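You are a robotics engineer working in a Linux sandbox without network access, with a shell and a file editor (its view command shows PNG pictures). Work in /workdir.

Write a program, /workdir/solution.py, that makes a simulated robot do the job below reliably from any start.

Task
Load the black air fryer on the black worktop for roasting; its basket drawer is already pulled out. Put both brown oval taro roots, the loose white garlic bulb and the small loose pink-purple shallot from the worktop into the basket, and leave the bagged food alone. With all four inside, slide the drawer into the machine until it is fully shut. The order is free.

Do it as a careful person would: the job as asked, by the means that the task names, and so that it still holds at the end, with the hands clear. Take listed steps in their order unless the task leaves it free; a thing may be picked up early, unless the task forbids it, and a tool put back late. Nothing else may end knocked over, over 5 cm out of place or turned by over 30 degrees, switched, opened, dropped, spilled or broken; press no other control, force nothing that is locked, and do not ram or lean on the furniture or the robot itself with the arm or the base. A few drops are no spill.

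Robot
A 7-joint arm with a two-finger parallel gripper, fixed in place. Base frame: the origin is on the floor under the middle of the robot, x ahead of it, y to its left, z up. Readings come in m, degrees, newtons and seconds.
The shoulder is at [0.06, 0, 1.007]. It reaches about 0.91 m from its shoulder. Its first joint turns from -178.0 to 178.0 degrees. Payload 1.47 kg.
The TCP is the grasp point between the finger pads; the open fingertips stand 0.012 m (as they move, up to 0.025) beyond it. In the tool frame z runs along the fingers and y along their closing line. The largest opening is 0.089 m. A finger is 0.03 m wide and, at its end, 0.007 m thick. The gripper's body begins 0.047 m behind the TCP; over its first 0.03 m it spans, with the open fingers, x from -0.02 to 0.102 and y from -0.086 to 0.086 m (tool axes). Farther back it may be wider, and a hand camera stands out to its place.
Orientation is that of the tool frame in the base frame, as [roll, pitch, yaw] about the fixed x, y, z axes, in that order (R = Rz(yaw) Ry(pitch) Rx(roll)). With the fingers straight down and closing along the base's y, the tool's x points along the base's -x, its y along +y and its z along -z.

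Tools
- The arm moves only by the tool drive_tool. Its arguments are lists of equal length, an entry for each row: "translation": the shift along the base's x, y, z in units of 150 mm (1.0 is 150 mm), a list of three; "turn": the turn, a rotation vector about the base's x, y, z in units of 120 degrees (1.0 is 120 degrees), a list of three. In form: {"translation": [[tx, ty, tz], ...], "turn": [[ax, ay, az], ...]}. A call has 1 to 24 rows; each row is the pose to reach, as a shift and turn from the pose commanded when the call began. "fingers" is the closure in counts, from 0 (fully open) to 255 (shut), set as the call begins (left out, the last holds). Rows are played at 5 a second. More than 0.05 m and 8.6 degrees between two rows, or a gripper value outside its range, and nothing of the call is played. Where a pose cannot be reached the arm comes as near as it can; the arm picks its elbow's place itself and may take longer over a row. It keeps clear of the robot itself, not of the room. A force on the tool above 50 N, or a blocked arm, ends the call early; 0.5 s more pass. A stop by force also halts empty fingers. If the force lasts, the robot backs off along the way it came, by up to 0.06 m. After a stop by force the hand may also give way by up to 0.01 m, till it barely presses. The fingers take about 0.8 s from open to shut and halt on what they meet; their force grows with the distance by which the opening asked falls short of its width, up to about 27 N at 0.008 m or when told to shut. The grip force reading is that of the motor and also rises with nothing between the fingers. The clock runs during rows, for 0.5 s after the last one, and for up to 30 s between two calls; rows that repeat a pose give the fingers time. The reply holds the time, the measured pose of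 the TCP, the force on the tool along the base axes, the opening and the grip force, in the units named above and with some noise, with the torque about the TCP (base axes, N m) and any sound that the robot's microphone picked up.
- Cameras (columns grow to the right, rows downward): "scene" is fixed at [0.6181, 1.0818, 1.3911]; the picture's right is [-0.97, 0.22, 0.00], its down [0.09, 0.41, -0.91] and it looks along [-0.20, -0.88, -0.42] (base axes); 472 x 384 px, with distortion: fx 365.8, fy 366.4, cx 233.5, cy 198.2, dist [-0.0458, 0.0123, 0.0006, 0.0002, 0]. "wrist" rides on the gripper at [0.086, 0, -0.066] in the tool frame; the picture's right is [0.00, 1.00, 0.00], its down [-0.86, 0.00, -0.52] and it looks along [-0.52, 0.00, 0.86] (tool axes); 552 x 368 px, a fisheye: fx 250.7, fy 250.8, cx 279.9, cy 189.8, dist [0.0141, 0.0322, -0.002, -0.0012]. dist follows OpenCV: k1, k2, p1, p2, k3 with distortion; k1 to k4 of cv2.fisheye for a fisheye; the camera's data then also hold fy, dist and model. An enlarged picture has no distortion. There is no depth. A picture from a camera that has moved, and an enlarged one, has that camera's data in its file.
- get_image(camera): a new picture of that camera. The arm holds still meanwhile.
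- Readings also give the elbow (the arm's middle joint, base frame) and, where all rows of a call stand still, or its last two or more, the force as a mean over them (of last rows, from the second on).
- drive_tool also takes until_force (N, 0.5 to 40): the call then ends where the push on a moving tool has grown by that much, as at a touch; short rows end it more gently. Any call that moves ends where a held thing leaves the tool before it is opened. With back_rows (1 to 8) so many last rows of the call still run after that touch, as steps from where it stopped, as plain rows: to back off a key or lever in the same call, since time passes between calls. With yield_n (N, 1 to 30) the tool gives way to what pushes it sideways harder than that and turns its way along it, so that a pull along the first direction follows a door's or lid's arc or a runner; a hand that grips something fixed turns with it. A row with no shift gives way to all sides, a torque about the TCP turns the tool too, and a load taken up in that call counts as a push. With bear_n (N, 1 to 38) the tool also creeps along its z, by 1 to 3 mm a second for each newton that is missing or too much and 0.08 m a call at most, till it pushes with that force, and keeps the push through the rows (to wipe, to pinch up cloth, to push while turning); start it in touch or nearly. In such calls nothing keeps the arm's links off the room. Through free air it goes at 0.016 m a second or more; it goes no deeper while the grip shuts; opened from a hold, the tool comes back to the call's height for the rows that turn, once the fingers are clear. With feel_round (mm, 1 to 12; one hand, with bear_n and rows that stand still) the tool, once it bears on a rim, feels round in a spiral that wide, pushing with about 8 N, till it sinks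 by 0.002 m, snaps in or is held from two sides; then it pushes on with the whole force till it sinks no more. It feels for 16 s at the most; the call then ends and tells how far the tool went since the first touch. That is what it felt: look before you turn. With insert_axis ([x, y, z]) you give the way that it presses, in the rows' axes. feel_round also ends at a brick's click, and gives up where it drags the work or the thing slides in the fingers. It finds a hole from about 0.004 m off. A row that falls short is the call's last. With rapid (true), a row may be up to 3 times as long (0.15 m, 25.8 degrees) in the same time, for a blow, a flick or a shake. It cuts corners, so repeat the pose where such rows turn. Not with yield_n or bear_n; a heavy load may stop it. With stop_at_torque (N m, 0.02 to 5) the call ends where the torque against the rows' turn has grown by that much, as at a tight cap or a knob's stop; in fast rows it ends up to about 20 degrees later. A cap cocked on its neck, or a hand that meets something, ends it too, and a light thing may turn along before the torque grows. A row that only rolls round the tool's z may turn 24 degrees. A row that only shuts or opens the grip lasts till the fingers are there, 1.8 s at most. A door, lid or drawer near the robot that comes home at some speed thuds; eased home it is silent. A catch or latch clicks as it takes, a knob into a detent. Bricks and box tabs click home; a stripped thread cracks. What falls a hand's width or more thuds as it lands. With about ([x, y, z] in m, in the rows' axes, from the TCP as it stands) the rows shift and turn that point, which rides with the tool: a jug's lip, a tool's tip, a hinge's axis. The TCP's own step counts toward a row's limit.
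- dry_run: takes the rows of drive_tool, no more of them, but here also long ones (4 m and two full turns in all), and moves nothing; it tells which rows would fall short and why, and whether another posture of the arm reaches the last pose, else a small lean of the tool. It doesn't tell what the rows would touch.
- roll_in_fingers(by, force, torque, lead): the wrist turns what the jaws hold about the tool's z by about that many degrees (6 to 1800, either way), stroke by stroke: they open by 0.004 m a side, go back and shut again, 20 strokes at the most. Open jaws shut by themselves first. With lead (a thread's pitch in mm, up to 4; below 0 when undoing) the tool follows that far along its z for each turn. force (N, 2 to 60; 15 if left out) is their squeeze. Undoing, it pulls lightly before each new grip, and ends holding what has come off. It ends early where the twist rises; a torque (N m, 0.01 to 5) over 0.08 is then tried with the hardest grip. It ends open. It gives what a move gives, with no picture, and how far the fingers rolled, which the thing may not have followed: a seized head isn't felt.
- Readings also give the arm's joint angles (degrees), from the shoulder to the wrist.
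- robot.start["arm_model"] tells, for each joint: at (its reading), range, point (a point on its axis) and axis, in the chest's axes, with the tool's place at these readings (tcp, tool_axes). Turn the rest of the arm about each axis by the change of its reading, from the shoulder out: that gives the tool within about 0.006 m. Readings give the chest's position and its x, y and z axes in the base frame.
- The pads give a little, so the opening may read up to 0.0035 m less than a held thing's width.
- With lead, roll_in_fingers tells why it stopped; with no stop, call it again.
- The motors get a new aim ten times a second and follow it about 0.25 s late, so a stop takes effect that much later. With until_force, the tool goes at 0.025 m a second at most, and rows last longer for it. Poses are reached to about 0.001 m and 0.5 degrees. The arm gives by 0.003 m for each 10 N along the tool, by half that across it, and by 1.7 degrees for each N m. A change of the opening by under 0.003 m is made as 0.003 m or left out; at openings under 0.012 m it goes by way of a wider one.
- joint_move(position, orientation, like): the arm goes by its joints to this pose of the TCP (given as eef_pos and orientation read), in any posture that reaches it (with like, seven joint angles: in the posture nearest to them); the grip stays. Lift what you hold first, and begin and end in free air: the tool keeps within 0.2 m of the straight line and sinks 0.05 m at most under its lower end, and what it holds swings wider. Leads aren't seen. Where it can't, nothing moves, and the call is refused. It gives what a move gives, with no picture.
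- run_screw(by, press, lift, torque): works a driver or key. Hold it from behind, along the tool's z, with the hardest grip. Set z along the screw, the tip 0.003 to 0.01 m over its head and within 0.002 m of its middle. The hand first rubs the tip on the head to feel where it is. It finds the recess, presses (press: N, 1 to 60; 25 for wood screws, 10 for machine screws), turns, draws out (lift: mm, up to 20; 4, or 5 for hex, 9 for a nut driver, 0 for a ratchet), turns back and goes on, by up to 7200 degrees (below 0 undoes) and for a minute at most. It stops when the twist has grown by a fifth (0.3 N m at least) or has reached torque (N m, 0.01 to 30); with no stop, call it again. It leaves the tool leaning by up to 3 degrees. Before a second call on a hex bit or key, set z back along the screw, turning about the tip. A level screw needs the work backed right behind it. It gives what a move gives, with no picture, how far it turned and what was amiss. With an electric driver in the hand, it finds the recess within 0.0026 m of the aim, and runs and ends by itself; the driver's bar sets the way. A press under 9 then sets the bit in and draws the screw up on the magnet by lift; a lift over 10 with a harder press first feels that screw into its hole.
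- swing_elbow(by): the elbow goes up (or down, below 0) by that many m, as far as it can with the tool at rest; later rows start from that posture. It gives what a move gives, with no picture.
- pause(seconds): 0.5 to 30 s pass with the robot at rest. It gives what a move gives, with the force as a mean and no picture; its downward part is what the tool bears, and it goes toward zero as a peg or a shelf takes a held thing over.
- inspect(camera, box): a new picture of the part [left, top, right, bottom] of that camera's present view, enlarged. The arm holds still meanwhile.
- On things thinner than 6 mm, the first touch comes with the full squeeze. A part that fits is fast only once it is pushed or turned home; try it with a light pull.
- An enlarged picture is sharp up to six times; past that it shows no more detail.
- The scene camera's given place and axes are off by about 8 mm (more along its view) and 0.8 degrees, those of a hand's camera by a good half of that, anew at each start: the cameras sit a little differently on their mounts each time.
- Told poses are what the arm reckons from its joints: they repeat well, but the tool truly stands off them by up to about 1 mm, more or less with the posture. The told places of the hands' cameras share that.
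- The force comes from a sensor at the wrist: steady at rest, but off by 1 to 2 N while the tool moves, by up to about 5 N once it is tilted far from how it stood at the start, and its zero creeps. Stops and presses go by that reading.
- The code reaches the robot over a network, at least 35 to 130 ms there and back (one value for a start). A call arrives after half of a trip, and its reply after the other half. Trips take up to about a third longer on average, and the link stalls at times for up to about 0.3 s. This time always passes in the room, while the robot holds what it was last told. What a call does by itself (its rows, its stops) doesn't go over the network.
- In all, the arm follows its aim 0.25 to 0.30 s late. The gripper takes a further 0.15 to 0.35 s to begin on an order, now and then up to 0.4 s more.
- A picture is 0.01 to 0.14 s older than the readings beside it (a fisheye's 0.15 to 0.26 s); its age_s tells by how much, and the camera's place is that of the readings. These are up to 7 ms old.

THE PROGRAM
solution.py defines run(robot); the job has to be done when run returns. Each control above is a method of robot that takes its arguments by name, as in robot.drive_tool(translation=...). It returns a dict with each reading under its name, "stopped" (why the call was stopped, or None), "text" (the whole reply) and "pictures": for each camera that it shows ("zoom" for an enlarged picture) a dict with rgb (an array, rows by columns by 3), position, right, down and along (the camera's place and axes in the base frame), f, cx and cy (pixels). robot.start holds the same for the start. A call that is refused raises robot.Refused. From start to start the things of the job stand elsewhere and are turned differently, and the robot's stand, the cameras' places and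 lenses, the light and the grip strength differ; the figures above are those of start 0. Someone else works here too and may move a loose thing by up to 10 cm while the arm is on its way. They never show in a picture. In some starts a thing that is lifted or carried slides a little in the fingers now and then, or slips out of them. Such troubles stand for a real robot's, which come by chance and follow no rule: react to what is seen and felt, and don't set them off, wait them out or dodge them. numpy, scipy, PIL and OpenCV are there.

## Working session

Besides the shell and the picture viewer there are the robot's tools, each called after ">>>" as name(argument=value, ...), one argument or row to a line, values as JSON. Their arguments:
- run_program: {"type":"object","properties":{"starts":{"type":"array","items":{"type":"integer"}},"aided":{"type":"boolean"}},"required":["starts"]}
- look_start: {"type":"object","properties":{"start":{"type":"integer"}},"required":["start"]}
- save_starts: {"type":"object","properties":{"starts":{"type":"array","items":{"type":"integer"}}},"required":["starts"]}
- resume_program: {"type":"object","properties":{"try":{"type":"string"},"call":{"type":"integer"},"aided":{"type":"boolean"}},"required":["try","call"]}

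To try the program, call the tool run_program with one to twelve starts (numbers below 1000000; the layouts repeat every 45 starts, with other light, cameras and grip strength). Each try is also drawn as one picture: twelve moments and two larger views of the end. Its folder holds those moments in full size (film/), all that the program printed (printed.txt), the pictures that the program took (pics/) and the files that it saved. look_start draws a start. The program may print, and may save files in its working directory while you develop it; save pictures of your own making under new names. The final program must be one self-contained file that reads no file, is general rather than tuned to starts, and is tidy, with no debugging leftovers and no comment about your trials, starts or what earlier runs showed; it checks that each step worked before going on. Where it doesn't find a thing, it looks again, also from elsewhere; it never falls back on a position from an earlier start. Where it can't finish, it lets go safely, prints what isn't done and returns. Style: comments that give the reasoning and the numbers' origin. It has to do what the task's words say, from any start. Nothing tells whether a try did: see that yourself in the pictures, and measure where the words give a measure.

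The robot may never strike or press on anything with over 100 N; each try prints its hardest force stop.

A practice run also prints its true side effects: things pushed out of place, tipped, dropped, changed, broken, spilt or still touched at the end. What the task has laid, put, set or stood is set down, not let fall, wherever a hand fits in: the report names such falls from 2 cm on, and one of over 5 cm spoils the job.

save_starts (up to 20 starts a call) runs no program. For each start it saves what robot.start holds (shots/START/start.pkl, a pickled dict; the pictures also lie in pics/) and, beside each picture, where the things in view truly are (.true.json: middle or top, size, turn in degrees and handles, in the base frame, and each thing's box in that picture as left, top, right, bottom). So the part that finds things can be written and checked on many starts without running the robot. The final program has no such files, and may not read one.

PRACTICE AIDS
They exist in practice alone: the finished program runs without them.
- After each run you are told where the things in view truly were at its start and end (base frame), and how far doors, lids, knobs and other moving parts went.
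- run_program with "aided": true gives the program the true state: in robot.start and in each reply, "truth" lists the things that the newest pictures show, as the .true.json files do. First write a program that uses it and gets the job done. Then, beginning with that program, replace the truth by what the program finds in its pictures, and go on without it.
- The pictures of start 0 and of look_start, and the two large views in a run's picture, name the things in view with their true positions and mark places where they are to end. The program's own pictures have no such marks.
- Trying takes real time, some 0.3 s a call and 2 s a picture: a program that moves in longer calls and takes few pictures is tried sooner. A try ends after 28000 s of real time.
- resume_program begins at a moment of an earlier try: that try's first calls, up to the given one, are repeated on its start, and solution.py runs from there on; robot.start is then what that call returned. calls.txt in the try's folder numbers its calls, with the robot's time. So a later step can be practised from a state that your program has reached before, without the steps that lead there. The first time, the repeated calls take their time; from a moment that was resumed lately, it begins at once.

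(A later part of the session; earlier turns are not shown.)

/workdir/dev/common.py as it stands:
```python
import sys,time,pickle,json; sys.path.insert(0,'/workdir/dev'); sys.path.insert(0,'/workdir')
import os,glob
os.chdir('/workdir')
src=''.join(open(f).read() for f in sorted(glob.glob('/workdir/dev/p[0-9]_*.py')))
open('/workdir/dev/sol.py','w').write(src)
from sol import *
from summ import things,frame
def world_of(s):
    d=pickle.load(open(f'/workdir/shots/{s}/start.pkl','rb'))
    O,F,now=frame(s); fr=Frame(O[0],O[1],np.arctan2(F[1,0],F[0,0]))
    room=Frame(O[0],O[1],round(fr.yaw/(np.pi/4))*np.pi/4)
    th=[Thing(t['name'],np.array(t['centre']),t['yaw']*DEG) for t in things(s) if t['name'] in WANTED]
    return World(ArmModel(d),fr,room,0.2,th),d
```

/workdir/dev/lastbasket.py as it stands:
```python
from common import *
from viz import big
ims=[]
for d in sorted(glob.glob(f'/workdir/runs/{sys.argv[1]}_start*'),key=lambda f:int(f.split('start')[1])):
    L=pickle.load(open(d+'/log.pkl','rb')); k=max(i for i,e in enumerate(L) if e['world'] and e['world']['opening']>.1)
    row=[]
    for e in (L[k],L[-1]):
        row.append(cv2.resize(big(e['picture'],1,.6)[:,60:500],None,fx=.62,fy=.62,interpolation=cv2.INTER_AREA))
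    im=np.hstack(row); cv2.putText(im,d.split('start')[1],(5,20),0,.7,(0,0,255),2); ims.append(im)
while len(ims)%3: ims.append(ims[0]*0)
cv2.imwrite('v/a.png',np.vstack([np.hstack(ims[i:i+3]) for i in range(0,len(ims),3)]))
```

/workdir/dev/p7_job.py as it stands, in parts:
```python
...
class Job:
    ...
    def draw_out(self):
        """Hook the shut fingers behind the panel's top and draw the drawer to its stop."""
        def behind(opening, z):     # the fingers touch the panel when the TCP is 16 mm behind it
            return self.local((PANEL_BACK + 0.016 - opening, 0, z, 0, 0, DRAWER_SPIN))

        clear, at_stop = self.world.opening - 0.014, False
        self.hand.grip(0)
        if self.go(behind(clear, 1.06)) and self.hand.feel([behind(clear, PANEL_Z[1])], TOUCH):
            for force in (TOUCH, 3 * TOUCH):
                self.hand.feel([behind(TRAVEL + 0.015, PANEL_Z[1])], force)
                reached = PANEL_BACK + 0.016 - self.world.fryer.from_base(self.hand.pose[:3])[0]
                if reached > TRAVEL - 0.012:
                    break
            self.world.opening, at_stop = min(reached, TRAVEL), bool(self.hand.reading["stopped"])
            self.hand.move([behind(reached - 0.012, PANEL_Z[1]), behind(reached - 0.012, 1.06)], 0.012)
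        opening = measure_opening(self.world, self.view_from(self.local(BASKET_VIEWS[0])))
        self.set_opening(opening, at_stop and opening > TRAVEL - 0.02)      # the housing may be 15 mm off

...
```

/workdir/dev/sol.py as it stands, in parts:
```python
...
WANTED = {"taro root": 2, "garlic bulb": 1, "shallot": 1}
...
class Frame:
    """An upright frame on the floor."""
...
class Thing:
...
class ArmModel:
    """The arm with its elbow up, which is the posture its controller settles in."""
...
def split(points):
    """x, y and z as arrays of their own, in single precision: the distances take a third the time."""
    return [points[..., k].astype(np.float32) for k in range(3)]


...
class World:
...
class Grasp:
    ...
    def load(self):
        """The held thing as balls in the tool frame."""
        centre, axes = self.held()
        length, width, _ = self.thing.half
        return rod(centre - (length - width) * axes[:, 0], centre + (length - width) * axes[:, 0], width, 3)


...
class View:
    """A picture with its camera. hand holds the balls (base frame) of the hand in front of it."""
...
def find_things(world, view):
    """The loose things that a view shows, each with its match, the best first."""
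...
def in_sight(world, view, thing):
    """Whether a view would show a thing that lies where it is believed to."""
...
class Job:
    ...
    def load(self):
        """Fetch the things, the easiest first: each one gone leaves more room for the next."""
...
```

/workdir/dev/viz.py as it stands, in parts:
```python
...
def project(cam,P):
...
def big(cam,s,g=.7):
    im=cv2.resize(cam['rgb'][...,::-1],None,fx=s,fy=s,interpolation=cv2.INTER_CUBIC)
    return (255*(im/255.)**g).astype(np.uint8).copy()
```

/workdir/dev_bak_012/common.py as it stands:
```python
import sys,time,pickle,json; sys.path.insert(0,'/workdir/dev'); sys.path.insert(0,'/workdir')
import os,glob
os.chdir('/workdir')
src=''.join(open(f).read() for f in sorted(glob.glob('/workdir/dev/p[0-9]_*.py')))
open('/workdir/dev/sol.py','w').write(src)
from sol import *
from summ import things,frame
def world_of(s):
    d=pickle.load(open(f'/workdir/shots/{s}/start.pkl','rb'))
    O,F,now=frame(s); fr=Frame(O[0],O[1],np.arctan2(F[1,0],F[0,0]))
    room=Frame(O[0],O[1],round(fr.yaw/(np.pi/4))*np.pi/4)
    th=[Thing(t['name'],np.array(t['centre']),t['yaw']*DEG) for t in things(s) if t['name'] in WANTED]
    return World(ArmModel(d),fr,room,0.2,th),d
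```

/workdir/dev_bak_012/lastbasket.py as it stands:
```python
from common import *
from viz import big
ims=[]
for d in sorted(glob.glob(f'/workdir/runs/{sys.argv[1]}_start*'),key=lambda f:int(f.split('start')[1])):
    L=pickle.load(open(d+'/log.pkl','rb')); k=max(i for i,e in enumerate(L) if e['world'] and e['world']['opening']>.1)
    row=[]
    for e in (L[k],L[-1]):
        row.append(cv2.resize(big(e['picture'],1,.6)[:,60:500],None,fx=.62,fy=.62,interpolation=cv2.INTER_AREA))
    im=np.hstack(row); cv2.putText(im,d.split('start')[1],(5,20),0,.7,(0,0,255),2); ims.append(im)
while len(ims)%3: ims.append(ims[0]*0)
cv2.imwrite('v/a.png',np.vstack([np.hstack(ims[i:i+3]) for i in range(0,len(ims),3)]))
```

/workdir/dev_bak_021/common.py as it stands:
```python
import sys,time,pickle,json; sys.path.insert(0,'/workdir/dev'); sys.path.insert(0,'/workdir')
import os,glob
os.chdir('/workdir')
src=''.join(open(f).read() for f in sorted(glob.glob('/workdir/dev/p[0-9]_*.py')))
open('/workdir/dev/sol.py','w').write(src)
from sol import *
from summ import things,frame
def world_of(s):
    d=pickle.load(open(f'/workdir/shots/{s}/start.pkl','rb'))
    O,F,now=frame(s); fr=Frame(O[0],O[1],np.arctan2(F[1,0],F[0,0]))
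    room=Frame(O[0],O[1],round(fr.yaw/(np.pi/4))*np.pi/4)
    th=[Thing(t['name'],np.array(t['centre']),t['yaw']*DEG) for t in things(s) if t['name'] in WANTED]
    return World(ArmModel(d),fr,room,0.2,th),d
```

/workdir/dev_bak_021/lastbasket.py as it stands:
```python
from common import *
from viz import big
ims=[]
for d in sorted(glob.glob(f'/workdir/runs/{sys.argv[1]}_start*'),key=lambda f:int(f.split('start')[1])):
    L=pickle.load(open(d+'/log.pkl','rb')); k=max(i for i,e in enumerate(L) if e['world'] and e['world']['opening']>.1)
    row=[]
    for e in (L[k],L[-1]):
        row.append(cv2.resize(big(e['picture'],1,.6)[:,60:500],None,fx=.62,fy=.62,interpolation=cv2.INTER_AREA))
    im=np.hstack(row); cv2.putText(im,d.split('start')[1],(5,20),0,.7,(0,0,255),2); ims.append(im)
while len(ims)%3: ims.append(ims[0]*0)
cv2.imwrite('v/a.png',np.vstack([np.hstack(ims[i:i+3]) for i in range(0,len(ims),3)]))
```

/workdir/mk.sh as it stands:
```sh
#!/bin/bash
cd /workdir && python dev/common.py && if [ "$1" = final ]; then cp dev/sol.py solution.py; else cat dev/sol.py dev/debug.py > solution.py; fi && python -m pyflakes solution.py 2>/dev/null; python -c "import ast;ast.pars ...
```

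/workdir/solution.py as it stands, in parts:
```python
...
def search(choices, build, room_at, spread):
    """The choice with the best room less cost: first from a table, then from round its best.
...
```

>>> run_program(
  starts=[700053,700055,700058,700059,700062,700064],
  aided=true,
)

```text
start 700053: the simulator could not run this start; take another

start 700055: the program ran to its end; ended at 330 s after 161 calls; force stops 0; side effects: none; picture: runs/023_start700055/film.png
truly, at the start (base frame, m): taro root middle [0.477, 0.354, 0.841], turned 87.0 degrees; air fryer basket top [0.502, 0.09, 0.848], turned -90.0 degrees; taro root middle [0.556, 0.391, 0.841], turned 27.0 degrees; garlic bulb middle [0.491, 0.548, 0.837], turned 21.0 degrees; shallot middle [0.483, 0.611, 0.833], turned 16.0 degrees; air fryer drawer middle [0.42, 0.09, 0.911], slid to 0.1884 (shut 0.0, open 0.2); air fryer timer dial middle [0.537, 0.038, 1.103], turned to 0.0 degrees (shut 0.0, open 240.0); air fryer heat dial middle [0.537, 0.142, 1.103], turned to 0.0 degrees (shut 0.0, open 230.0); air fryer middle [0.699, 0.09, 1.01], turned -90.0 degrees; market bag middle [0.494, 0.217, 1.665], turned -90.0 degrees; rice cooker lid middle [0.545, -0.212, 1.004], turned -90.0 degrees; rice cooker lever middle [0.42, -0.212, 0.891], slid to -0.0 (shut 0.0, open 0.016)
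truly, at the end (base frame, m): air fryer drawer middle [0.608, 0.09, 0.911], slid to 0.0 (shut 0.0, open 0.2); air fryer heat dial middle [0.538, 0.142, 1.103], turned to 0.0 degrees (shut 0.0, open 230.0); air fryer timer dial middle [0.538, 0.038, 1.103], turned to 0.0 degrees (shut 0.0, open 240.0); air fryer middle [0.699, 0.09, 1.01], turned -90.0 degrees
truly, parts that move: air fryer drawer slides from 0 (shut) to 200 (open) mm: 188.4 at the start, -0 to 188.4 on the way, 0 at the end; air fryer timer dial turns from 0 (shut) to 240 (open) degrees: 0 at the start, 0 to 0 on the way, 0 at the end; air fryer heat dial turns from 0 (shut) to 230 (open) degrees: 0 at the start, 0 to 0 on the way, 0 at the end; rice cooker lever slides from 0 (shut) to 16 (open) mm: -0 at the start, -0 to -0 on the way, -0 at the end
The garlic bulb slipped out of the fingers.
The garlic bulb slipped out of the fingers.
Done: the four things are in the basket and the drawer is shut.

start 700058: the program ran to its end; ended at 295 s after 147 calls; force stops 0; side effects: none; picture: runs/023_start700058/film.png
truly, at the start (base frame, m): taro root middle [0.035, 0.653, 0.841], turned -156.0 degrees; air fryer basket top [0.283, 0.41, 0.848], turned -45.0 degrees; taro root middle [-0.017, 0.75, 0.841], turned 93.0 degrees; garlic bulb middle [0.154, 0.635, 0.837], turned 39.0 degrees; shallot middle [0.058, 0.585, 0.833], turned 141.0 degrees; air fryer drawer middle [0.225, 0.352, 0.911], slid to 0.2 (shut 0.0, open 0.2); air fryer timer dial middle [0.353, 0.407, 1.103], turned to 0.0 degrees (shut 0.0, open 240.0); air fryer heat dial middle [0.279, 0.481, 1.103], turned to 0.0 degrees (shut 0.0, open 230.0); market bag middle [0.196, 0.503, 1.665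], turned -45.0 degrees; air fryer middle [0.43, 0.558, 1.01], turned -45.0 degrees; rice cooker lid middle [0.535, 0.236, 1.004], turned -45.0 degrees
truly, at the end (base frame, m): air fryer drawer middle [0.366, 0.494, 0.911], slid to 0.0 (shut 0.0, open 0.2); air fryer heat dial middle [0.279, 0.481, 1.103], turned to 0.0 degrees (shut 0.0, open 230.0); air fryer timer dial middle [0.353, 0.407, 1.103], turned to 0.0 degrees (shut 0.0, open 240.0); air fryer middle [0.43, 0.558, 1.01], turned -45.0 degrees
truly, parts that move: air fryer drawer slides from 0 (shut) to 200 (open) mm: 200 at the start, -0 to 200 on the way, 0 at the end; air fryer timer dial turns from 0 (shut) to 240 (open) degrees: 0 at the start, 0 to 0 on the way, 0 at the end; air fryer heat dial turns from 0 (shut) to 230 (open) degrees: 0 at the start, 0 to 0 on the way, 0 at the end; rice cooker lever slides from 0 (shut) to 16 (open) mm: -0 at the start, -0 to -0 on the way, -0 at the end
The shallot slipped out of the fingers.
The garlic bulb slipped out of the fingers.
Done: the four things are in the basket and the drawer is shut.

start 700059: the program ran to its end; ended at 507 s after 271 calls; force stops 0; side effects: garlic on the floor; picture: runs/023_start700059/film.png
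truly, at the start (base frame, m): taro root middle [0.621, -0.102, 0.841], turned -50.0 degrees; air fryer basket top [0.481, -0.283, 0.848], turned -135.0 degrees; taro root middle [0.845, 0.039, 0.841], turned -63.0 degrees; garlic bulb middle [0.701, -0.131, 0.837], turned -14.0 degrees; shallot middle [0.744, -0.014, 0.833], turned -4.0 degrees; air fryer drawer middle [0.423, -0.225, 0.911], slid to 0.2 (shut 0.0, open 0.2); air fryer heat dial middle [0.551, -0.28, 1.103], turned to 0.0 degrees (shut 0.0, open 230.0); air fryer timer dial middle [0.478, -0.353, 1.103], turned to 0.0 degrees (shut 0.0, open 240.0); market bag middle [0.573, -0.196, 1.665], turned -135.0 degrees; air fryer middle [0.628, -0.43, 1.01], turned -135.0 degrees
truly, at the end (base frame, m): air fryer drawer middle [0.423, -0.225, 0.911], slid to 0.1999 (shut 0.0, open 0.2); air fryer heat dial middle [0.551, -0.28, 1.103], turned to 0.0 degrees (shut 0.0, open 230.0); air fryer timer dial middle [0.478, -0.353, 1.103], turned to 0.0 degrees (shut 0.0, open 240.0); air fryer middle [0.628, -0.43, 1.01], turned -135.0 degrees
truly, parts that move: air fryer drawer slides from 0 (shut) to 200 (open) mm: 200 at the start, 199.8 to 200 on the way, 199.9 at the end; air fryer heat dial turns from 0 (shut) to 230 (open) degrees: 0 at the start, 0 to 0 on the way, 0 at the end; air fryer timer dial turns from 0 (shut) to 240 (open) degrees: 0 at the start, 0 to 0 on the way, 0 at the end; rice cooker lever slides from 0 (shut) to 16 (open) mm: -0 at the start, -0 to -0 on the way, -0 at the end
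The garlic bulb slipped out of the fingers.
The taro root slipped out of the fingers.
Not done: not in the basket: garlic bulb; the drawer is left open

start 700062: the program ran to its end; ended at 322 s after 161 calls; force stops 0; side effects: none; picture: runs/023_start700062/film.png
truly, at the start (base frame, m): taro root middle [0.452, 0.253, 0.841], turned 91.0 degrees; air fryer basket top [0.502, 0.09, 0.848], turned -90.0 degrees; taro root middle [0.477, 0.628, 0.841], turned 4.0 degrees; garlic bulb middle [0.594, 0.419, 0.837], turned -9.0 degrees; shallot middle [0.461, 0.514, 0.833], turned -3.0 degrees; air fryer drawer middle [0.42, 0.09, 0.911], slid to 0.1884 (shut 0.0, open 0.2); air fryer heat dial middle [0.537, 0.142, 1.103], turned to 0.0 degrees (shut 0.0, open 230.0); air fryer timer dial middle [0.537, 0.038, 1.103], turned to 0.0 degrees (shut 0.0, open 240.0); market bag middle [0.494, 0.217, 1.665], turned -90.0 degrees
truly, at the end (base frame, m): air fryer drawer middle [0.608, 0.09, 0.911], slid to 0.0 (shut 0.0, open 0.2); air fryer heat dial middle [0.538, 0.142, 1.103], turned to 0.0 degrees (shut 0.0, open 230.0); air fryer timer dial middle [0.538, 0.038, 1.103], turned to 0.0 degrees (shut 0.0, open 240.0); air fryer middle [0.699, 0.09, 1.01], turned -90.0 degrees
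truly, parts that move: air fryer drawer slides from 0 (shut) to 200 (open) mm: 188.4 at the start, -0 to 200 on the way, 0 at the end; air fryer heat dial turns from 0 (shut) to 230 (open) degrees: 0 at the start, 0 to 0 on the way, 0 at the end; air fryer timer dial turns from 0 (shut) to 240 (open) degrees: 0 at the start, 0 to 0 on the way, 0 at the end; rice cooker lever slides from 0 (shut) to 16 (open) mm: -0 at the start, -0 to -0 on the way, -0 at the end
The garlic bulb slipped out of the fingers.
The taro root slipped out of the fingers.
Done: the four things are in the basket and the drawer is shut.

start 700064: the program ran to its end; ended at 285 s after 150 calls; force stops 0; side effects: none; picture: runs/023_start700064/film.png
truly, at the start (base frame, m): taro root middle [0.114, 0.54, 0.841], turned 60.0 degrees; taro root middle [0.054, 0.627, 0.841], turned -78.0 degrees; garlic bulb middle [0.179, 0.66, 0.837], turned -169.0 degrees; shallot middle [-0.004, 0.757, 0.833], turned -6.0 degrees; air fryer drawer middle [0.225, 0.352, 0.911], slid to 0.2 (shut 0.0, open 0.2)
truly, at the end (base frame, m): air fryer drawer middle [0.366, 0.494, 0.911], slid to 0.0 (shut 0.0, open 0.2); air fryer heat dial middle [0.279, 0.481, 1.103], turned to 0.0 degrees (shut 0.0, open 230.0); air fryer timer dial middle [0.353, 0.407, 1.103], turned to 0.0 degrees (shut 0.0, open 240.0); air fryer middle [0.43, 0.558, 1.01], turned -45.0 degrees
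truly, parts that move: air fryer drawer slides from 0 (shut) to 200 (open) mm: 200 at the start, -0 to 200 on the way, 0 at the end; air fryer heat dial turns from 0 (shut) to 230 (open) degrees: 0 at the start, 0 to 0 on the way, 0 at the end; air fryer timer dial turns from 0 (shut) to 240 (open) degrees: 0 at the start, 0 to 0 on the way, 0 at the end; rice cooker lever slides from 0 (shut) to 16 (open) mm: -0 at the start, -0 to -0 on the way, -0 at the end
The taro root slipped out of the fingers.
The garlic bulb slipped out of the fingers.
Done: the four things are in the basket and the drawer is shut.
```

```bash
cd /workdir; export OMP_NUM_THREADS=1; rm -rf runs/023_start700053; grep -h "FAULT drop" runs/023_start*/debug.txt | sed 's/  */ /g'; python dev/brief.py 023 700059 | cut -c1-260; grep -c . runs/023_start700059/debug.txt; python dev/brief.py 023 | grep '!' | cut -c1-200; python dev/lastbasket.py 023
```

```text
[65] FAULT drop garlic bulb [ -10. 280. 1015. -12. 9. 135.]
[170] FAULT drop garlic bulb [ -27. 102. 1015. -12. 5. 174.]
[67] FAULT drop shallot [ -9. 280. 1015. -17. 4. 132.]
[159] FAULT drop garlic bulb [ -50. 18. 1015. -21. -2. 150.]
[73] FAULT drop garlic bulb [ -18. 138. 1014. -15. 12. 138.]
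[246] FAULT drop taro root [-26. 255. 966. -2. -5. 27.]
[65] FAULT drop garlic bulb [ -59. -19. 1015. -16. 12. 138.]
[160] FAULT drop taro root [-16. 342. 991. -6. -10. -46.]
[64] FAULT drop taro root [ -59. 41. 1015. -7. 14. 119.]
[150] FAULT drop garlic bulb [ 28. 275. 972. -16. 6. 3.]
== 023_start700059
match 0.77 off 34 survey [ 485.1 -290.8  -45.4] 0.2; 
  55 g room 16/16 lean 4 mv 1 gap 0.0449   heard thud, thud [ -18.  138. 1014.  -15.   12.  138.] FAULT drop garlic bulb [ -18.  138. 1014.  -15.   12.  138.]   heard thud, thud [ -18.  138. 1014.  -15.   12.  138.] put FAULT belief t(675,-138) t(890,77) s(764
  134 s room 32/44 lean 0 mv 28 gap 0.0271 touch-2 put 
  226 t room 24/24 lean 0 mv 1 gap 0.0456   heard thud [-26. 255. 966.  -2.  -5.  27.] FAULT drop taro root [-26. 255. 966.  -2.  -5.  27.] put 
  308 t room 73/73 lean 1 mv 1 gap 0.0413 touch+3 put 
  417 t room 20/30 lean 19 mv 4 gap 0.0612 touch-1 put 507
87
    ![94] short {'until_force': 4} at [ 12. 273. 875. -0. -1. 57.] goal [ 12. 273. 845. -1. -1. 58.] F [0.2, -0.1, 0.7] gap 0.064 stopped in row 11: touch [] take False gap 0.064 
    ![244] short {'until_force': 4} at [-124. 0. 1005. 0. 0. 130.] goal [-134. -0. 1005. 0. 0. 130.] F [1.4, 0.3, -0.4] gap 0.0 stopped in row 12: touch [] draw_out 0.2 [501.6  87.6] 
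```

View /workdir/v/a.png

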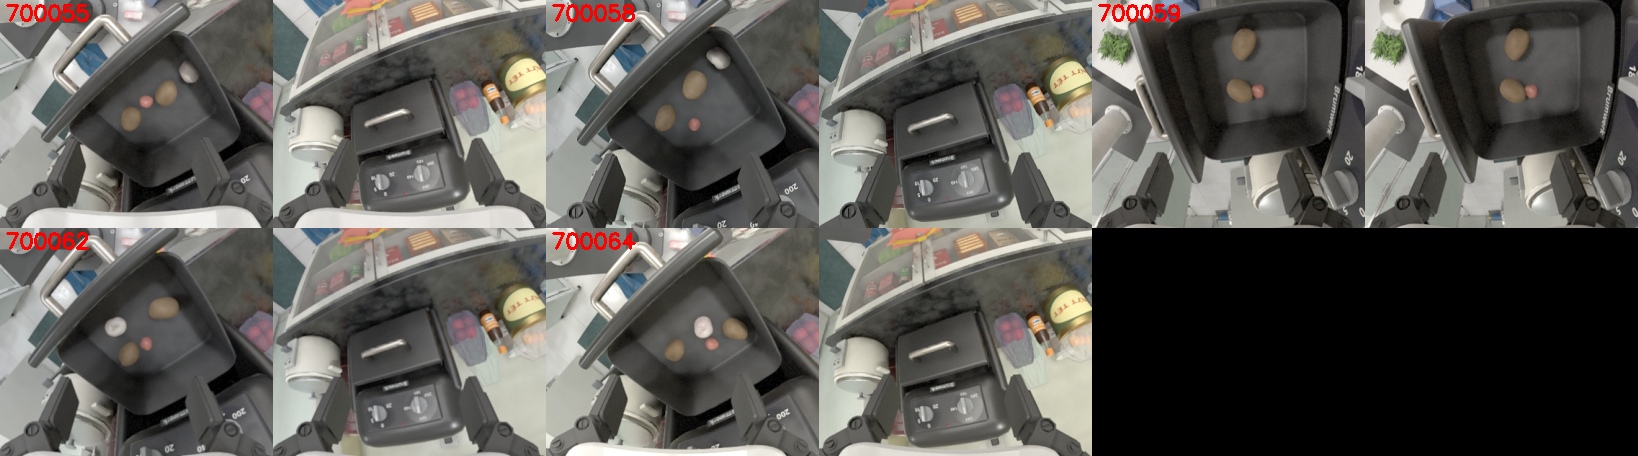

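```bash
cd /workdir; export OMP_NUM_THREADS=1; grep -A8 "FAULT belief" runs/023_start700059/debug.txt | cut -c1-200; python - <<'E'
import sys; sys.path.insert(0,'dev')
from common import *
from viz import big
np.set_printoptions(suppress=True,precision=1,linewidth=200)
L=pickle.load(open('runs/023_start700059/log.pkl','rb')); d=pickle.load(open('shots/14/start.pkl','rb'))
k=max(i for i,e in enumerate(L) if e['t']<93); e=L[k]; w=e['world']
W=World(ArmModel(d),Frame(*w['fryer']),Frame(*w['room']),w['opening'],[Thing(*t) for t in w['things']]); v=View(e['picture'],e['hand'],e['mount'])
print(k,[(t.kind,t.centre*1e3,in_sight(W,v,t)) for t in W.things]); print([(t.kind,t.centre*1e3,round(m,2),in_sight(W,v,t)) for t,m in find_things(W,v)])
print([(t['name'],t['centre']) for t in e['truth'] if t['name'] in WANTED])
im=big(e['picture'],1.5,.7)
for t in W.things: cv2.circle(im,np.int32(v.project(t.centre)*1.5),5,(0,255,0),-1)
cv2.imwrite('v/a.png',im)
E
```

```text
[124] FAULT belief t(675,-138) t(890,77) s(764,1)
[134]   view19 t(844,38) s(741,-16) t(675,-138) open 0.200
[134] aim shallot room0 32 room 44 width 32 pose [-16. 376. 847.  -0.  -0.  58.] moved [-22.4 -16.4]
[146] take True gap 0.0271
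[162]   short {'until_force': 3} at [ -4. -26. 877. -14.  14. 130.] goal [ -4. -26. 869. -14.  14. 130.] F [-0.1, 0.1, 0.3] gap 0.0271 stopped in row 16: touch  []
[167] set_down True [ -4. -26. 879. -14.  14. 130.] {}
[172]   view20 sB(453,-313) t(620,-100) t(844,38) open 0.200
[176]   view21 sB(454,-312) t(620,-100) t(844,38) open 0.200
[182]   view22 t(621,-100) t(845,40) sB(454,-312) open 0.200
11 [('taro root', array([ 619.8, -101.1,  841. ]), np.True_), ('shallot', array([744.3, -14.5, 833. ]), np.True_), ('taro root', array([844.8,  39.5, 841. ]), np.True_)]
[('taro root', array([ 620.8, -100.5,  841. ]), np.float32(0.99), np.True_), ('shallot', array([743.6, -14.9, 833. ]), np.float32(0.95), np.True_), ('taro root', array([844.8,  39.1, 841. ]), np.float32(0.91), np.True_)]
[('taro root', [0.621, -0.102, 0.841]), ('taro root', [0.845, 0.039, 0.841]), ('garlic bulb', [-0.645, 0.799, 0.016]), ('shallot', [0.744, -0.014, 0.833])]
```

View /workdir/v/a.png

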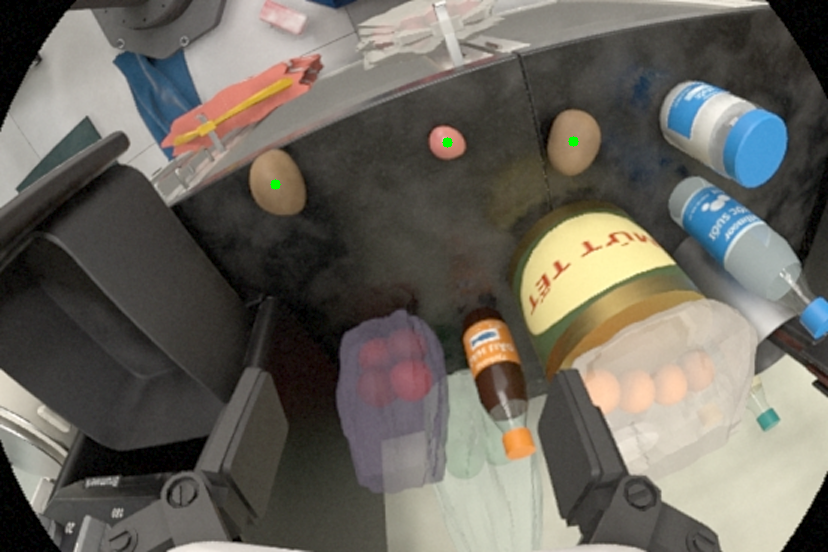

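```bash
cd /workdir; export OMP_NUM_THREADS=1; f=$(grep -l "take False" runs/023_start*/debug.txt); echo $f; grep -B6 -A5 "take False" $f | cut -c1-200; cat > /tmp/x.py <<'E'
import sys; sys.path.insert(0,'dev')
from common import *
from viz import big
np.set_printoptions(suppress=True,precision=1,linewidth=200)
D=os.path.dirname(sys.argv[1]); s=int(D.split('start')[1])
L=pickle.load(open(D+'/log.pkl','rb')); d=pickle.load(open(f'shots/{s%45}/start.pkl','rb'))
k=max(i for i,e in enumerate(L) if e['t']<93); e=L[k]; w=e['world']
W=World(ArmModel(d),Frame(*w['fryer']),Frame(*w['room']),w['opening'],[Thing(*t) for t in w['things']]); v=View(e['picture'],e['hand'],e['mount'])
print(k,[(t.kind,t.centre*1e3,bool(in_sight(W,v,t))) for t in W.things]); print([(t.kind,t.centre*1e3,round(float(m),2),bool(in_sight(W,v,t))) for t,m in find_things(W,v)])
print([(t['name'],t['centre']) for t in e['truth'] if t['name'] in WANTED])
im=big(e['picture'],1.5,.7)
for t in W.things: cv2.circle(im,np.int32(v.project(t.centre)*1.5),5,(0,255,0),-1)
cv2.imwrite('v/a.png',im)
E
python /tmp/x.py $f
```

```text
runs/023_start700055/debug.txt runs/023_start700058/debug.txt runs/023_start700062/debug.txt runs/023_start700064/debug.txt
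runs/023_start700055/debug.txt-[78]   view10 t(471,350) t(558,390) s(481,611) g(519,360) open 0.190
runs/023_start700055/debug.txt-[78] FAULT belief t(541,285) t(585,460) s(477,657) g(520,380)
runs/023_start700055/debug.txt-[84]   view11 t(558,390) g(516,357) t(541,285) s(477,657) open 0.190
runs/023_start700055/debug.txt-[88]   view12 t(559,390) g(513,361) t(541,285) s(477,657) open 0.190
runs/023_start700055/debug.txt-[88] aim garlic bulb room0 25 room 11 width 46 pose [ 12. 273. 845.  -1.  -1.  58.] moved [ -7.2 -18.7]
runs/023_start700055/debug.txt-[94]   short {'until_force': 4} at [ 12. 273. 875.  -0.  -1.  57.] goal [ 12. 273. 845.  -1.  -1.  58.] F [0.2, -0.1, 0.7] gap 0.064 stopped in row 11: touch  []
runs/023_start700055/debug.txt:[95] take False gap 0.064
runs/023_start700055/debug.txt-[102]   view13 t(471,350) s(481,611) g(519,360) t(559,390) open 0.190
runs/023_start700055/debug.txt-[107]   view14 t(472,350) t(559,390) g(517,366) s(481,611) open 0.190
runs/023_start700055/debug.txt-[107] aim taro root room0 16 room 16 width 46 pose [ 58. 303. 846.  -2.   1. 197.] moved [0.6 0.3]
runs/023_start700055/debug.txt-[119] take True gap 0.0445
runs/023_start700055/debug.txt-[133]   short {'until_force': 3} at [-15. -54. 877.  -8.  14. 120.] goal [-15. -53. 866.  -7.  14. 120.] F [0.2, -0.8, 0.3] gap 0.0445 stopped in row 15: touch  []
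--
runs/023_start700058/debug.txt-[69] set_down True [ 20. -27. 881. -17.   4. 132.] {}
runs/023_start700058/debug.txt-[75]   view9 g(155,634) s(87,745) t(37,651) t(-13,747) open 0.200
runs/023_start700058/debug.txt-[80]   view10 t(36,651) s(85,746) g(156,633) t(-13,747) open 0.200
runs/023_start700058/debug.txt-[80] FAULT belief t(84,610) s(56,718) g(204,642) t(0,729)
runs/023_start700058/debug.txt-[86]   view11 g(156,634) s(85,745) t(37,650) t(-14,748) open 0.200
runs/023_start700058/debug.txt-[86] aim taro root room0 37 None
runs/023_start700058/debug.txt:[86] take False gap 0.0639
runs/023_start700058/debug.txt-[91]   view12 t(36,651) s(85,747) g(156,634) t(-13,747) open 0.200
runs/023_start700058/debug.txt-[96]   view13 t(35,651) t(-14,747) s(85,747) g(156,634) open 0.200
runs/023_start700058/debug.txt-[96] aim taro root room0 29 room 30 width 46 pose [-11. 348. 846.   0.   0. 161.] moved [-0.6  0.1]
runs/023_start700058/debug.txt-[108] take True gap 0.0453
runs/023_start700058/debug.txt-[121]   short {'until_force': 3} at [-26. -59. 876.  -5.  12. 119.] goal [-27. -59. 865.  -5.  12. 119.] F [0.1, 0.4, -0.5] gap 0.0453 stopped in row 15: touch  []
--
runs/023_start700062/debug.txt-[66] set_down True [ 19. -25. 877. -17.  12. 138.] {}
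runs/023_start700062/debug.txt-[70]   view9 gB(447,45) t(477,626) t(452,259) s(462,513) open 0.196
runs/023_start700062/debug.txt-[76]   view10 t(477,626) t(452,251) s(462,513) gB(447,45) open 0.196
runs/023_start700062/debug.txt-[76] FAULT belief t(473,584) t(478,300) s(466,452) gB(447,45)
runs/023_start700062/debug.txt-[82]   view11 gB(447,45) t(473,584) s(466,452) t(452,252) open 0.196
runs/023_start700062/debug.txt-[82] aim taro root room0 30 None
runs/023_start700062/debug.txt:[82] take False gap 0.064
runs/023_start700062/debug.txt-[87]   view12 t(477,626) t(452,251) s(462,513) gB(447,45) open 0.196
runs/023_start700062/debug.txt-[92]   view13 t(479,628) s(462,513) gB(447,45) t(452,251) open 0.196
runs/023_start700062/debug.txt-[92] aim shallot room0 44 room 52 width 29 pose [-44. 425. 848.  -1.  -2. 153.] moved [0.8 0.1]
runs/023_start700062/debug.txt-[104] take True gap 0.0279
runs/023_start700062/debug.txt-[119]   short {'until_force': 3} at [ 15. -28. 879. -18.   1. 135.] goal [ 15. -28. 872. -17.   1. 135.] F [0.3, 0.4, 1.3] gap 0.0279 stopped in row 16: touch  []
--
runs/023_start700064/debug.txt-[66] set_down True [-29. -56. 875.  -7.  13. 118.] {}
runs/023_start700064/debug.txt-[71]   view9 t(111,539) g(179,663) tB(259,500) s(-5,760) open 0.200
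runs/023_start700064/debug.txt-[76]   view10 s(-5,760) t(111,541) g(181,662) tB(259,500) open 0.200
runs/023_start700064/debug.txt-[76] FAULT belief s(-7,703) t(54,603) g(141,608) tB(259,500)
runs/023_start700064/debug.txt-[81]   view11 s(-4,760) tB(259,500) t(54,603) g(141,608) open 0.200
runs/023_start700064/debug.txt-[81] aim shallot room0 44 None
runs/023_start700064/debug.txt:[81] take False gap 0.048
runs/023_start700064/debug.txt-[86]   view12 t(111,541) g(181,662) s(-5,760) tB(259,500) open 0.200
runs/023_start700064/debug.txt-[91]   view13 t(111,540) s(-7,762) g(180,664) tB(259,500) open 0.200
runs/023_start700064/debug.txt-[91] aim taro root room0 16 room 16 width 46 pose [-42. 213. 849.  -1.   7. 195.] moved [ 0.1 -0.5]
runs/023_start700064/debug.txt-[102] take True gap 0.0459
runs/023_start700064/debug.txt-[114]   short {'until_force': 3} at [-25. -57. 879.  -8.  10. 120.] goal [-25. -57. 867.  -8.  10. 120.] F [-0.2, 0.0, 0.3] gap 0.0459 stopped in row 14: touch  []
12 [('taro root', array([558.2, 390.2, 841. ]), True), ('garlic bulb', array([515.6, 356.9, 837. ]), True), ('taro root', array([540.9, 284.5, 841. ]), False), ('shallot', array([476.6, 656.8, 833. ]), False)]
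[('taro root', array([558.9, 390. , 841. ]), 0.96, True), ('garlic bulb', array([513.2, 361.2, 837. ]), 0.83, True), ('taro root', array([469.5, 350.2, 841. ]), 0.62, False), ('garlic bulb', array([460.1, 449.8, 837. ]), 0.5, True)]
[('taro root', [0.474, 0.351, 0.841]), ('taro root', [0.559, 0.392, 0.841]), ('garlic bulb', [0.515, 0.368, 0.853]), ('shallot', [0.483, 0.611, 0.833])]
```

View /workdir/v/a.png

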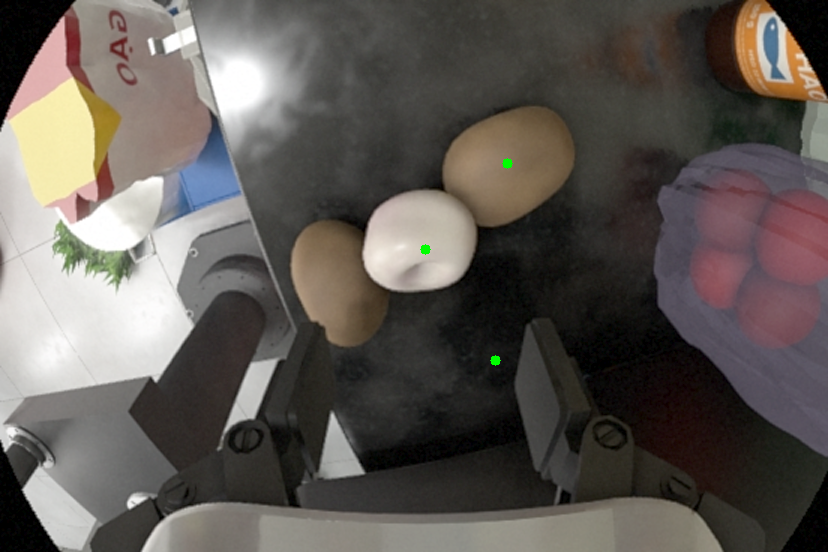

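```bash
cd /workdir; export OMP_NUM_THREADS=1; sed -i 's/      # the housing may be 15 mm off/      # allowing for the error of sight/' dev/p7_job.py; ./mk.sh final; python - <<'E'
import ast,re,collections
src=open('solution.py').read(); t=ast.parse(src)
names=collections.Counter(re.findall(r'[A-Za-z_]\w*',src))
defs=set()
for n in ast.walk(t):
    if isinstance(n,(ast.FunctionDef,ast.ClassDef)): defs.add(n.name)
    if isinstance(n,ast.Name) and isinstance(n.ctx,ast.Store): defs.add(n.id)
    if isinstance(n,ast.Attribute) and isinstance(n.ctx,ast.Store): defs.add(n.attr)
    if isinstance(n,ast.alias): defs.add(n.asname or n.name)
print('once only:',[d for d in defs if names[d]<2])
for f in ast.walk(t):
    if isinstance(f,ast.FunctionDef):
        st={n.id for n in ast.walk(f) if isinstance(n,ast.Name) and isinstance(n.ctx,ast.Store)}|{a.arg for a in f.args.args}
        ld={n.id for n in ast.walk(f) if isinstance(n,ast.Name) and isinstance(n.ctx,ast.Load)}
        if st-ld-{'_','self'}: print(f.name,st-ld)
print(max(map(len,src.splitlines())), [l for l in src.splitlines() if re.search(r'open\(|pickle|truth|debug|\bstart \d|layout|trial',l)])
E
grep -n "print(" solution.py; grep -n '#\|"""' solution.py | grep -i "run\b\|tried\|try\b\|showed\|was " | cut -c1-160; tail -c 200 solution.py | cat -A | tail -3
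```

```text
1362 solution.py
once only: []
120 ['    trials = np.c_[np.tile(place[:2], (12, 1)), np.arange(12) * 15 * DEG]', '    fit, match = climb(score, trials[np.argmax(score(trials))], (0.005, 0.005, 20 * DEG), 6, 64)']
1282:            print(f"The {self.grasp.thing.kind} slipped out of the fingers.")
1358:        print("Done: the four things are in the basket and the drawer is shut.")
1360:        print(f"Not done: {trouble}")
27:# "left" along the worktop to the loose things, z up. Where that frame lies is seen at run time.
259:LEAST_ROOM = -0.005     # still worth a try by feel: the overlap may be an error of sight
819:    0.09 and 11 degrees, which is more than edges draw from, so all of that range is tried."""
840:    """How far the drawer stands out. Highlights run beside its edges, so it takes a clearly
931:        # Try the middles of those patches of its colour which are about as wide as the kind is.
1027:        """Play poses as rows, and keep what was heard. True if the hand got to the last one."""
        print(f"Not done: {trouble}")$
        with contextlib.suppress(robot.Refused):$
            job.withdraw()$
```

```bash
cd /workdir; sed -i 's/\btrials\b/turned/g' dev/p5_things.py; ./mk.sh final; md5sum solution.py; cp solution.py dev/solution_final1.py; rm -rf dev_bak_024; cp -r dev dev_bak_024
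```

```text
1362 solution.py
fc7067cd9f21106a7b96912df842fd4b  solution.py
```

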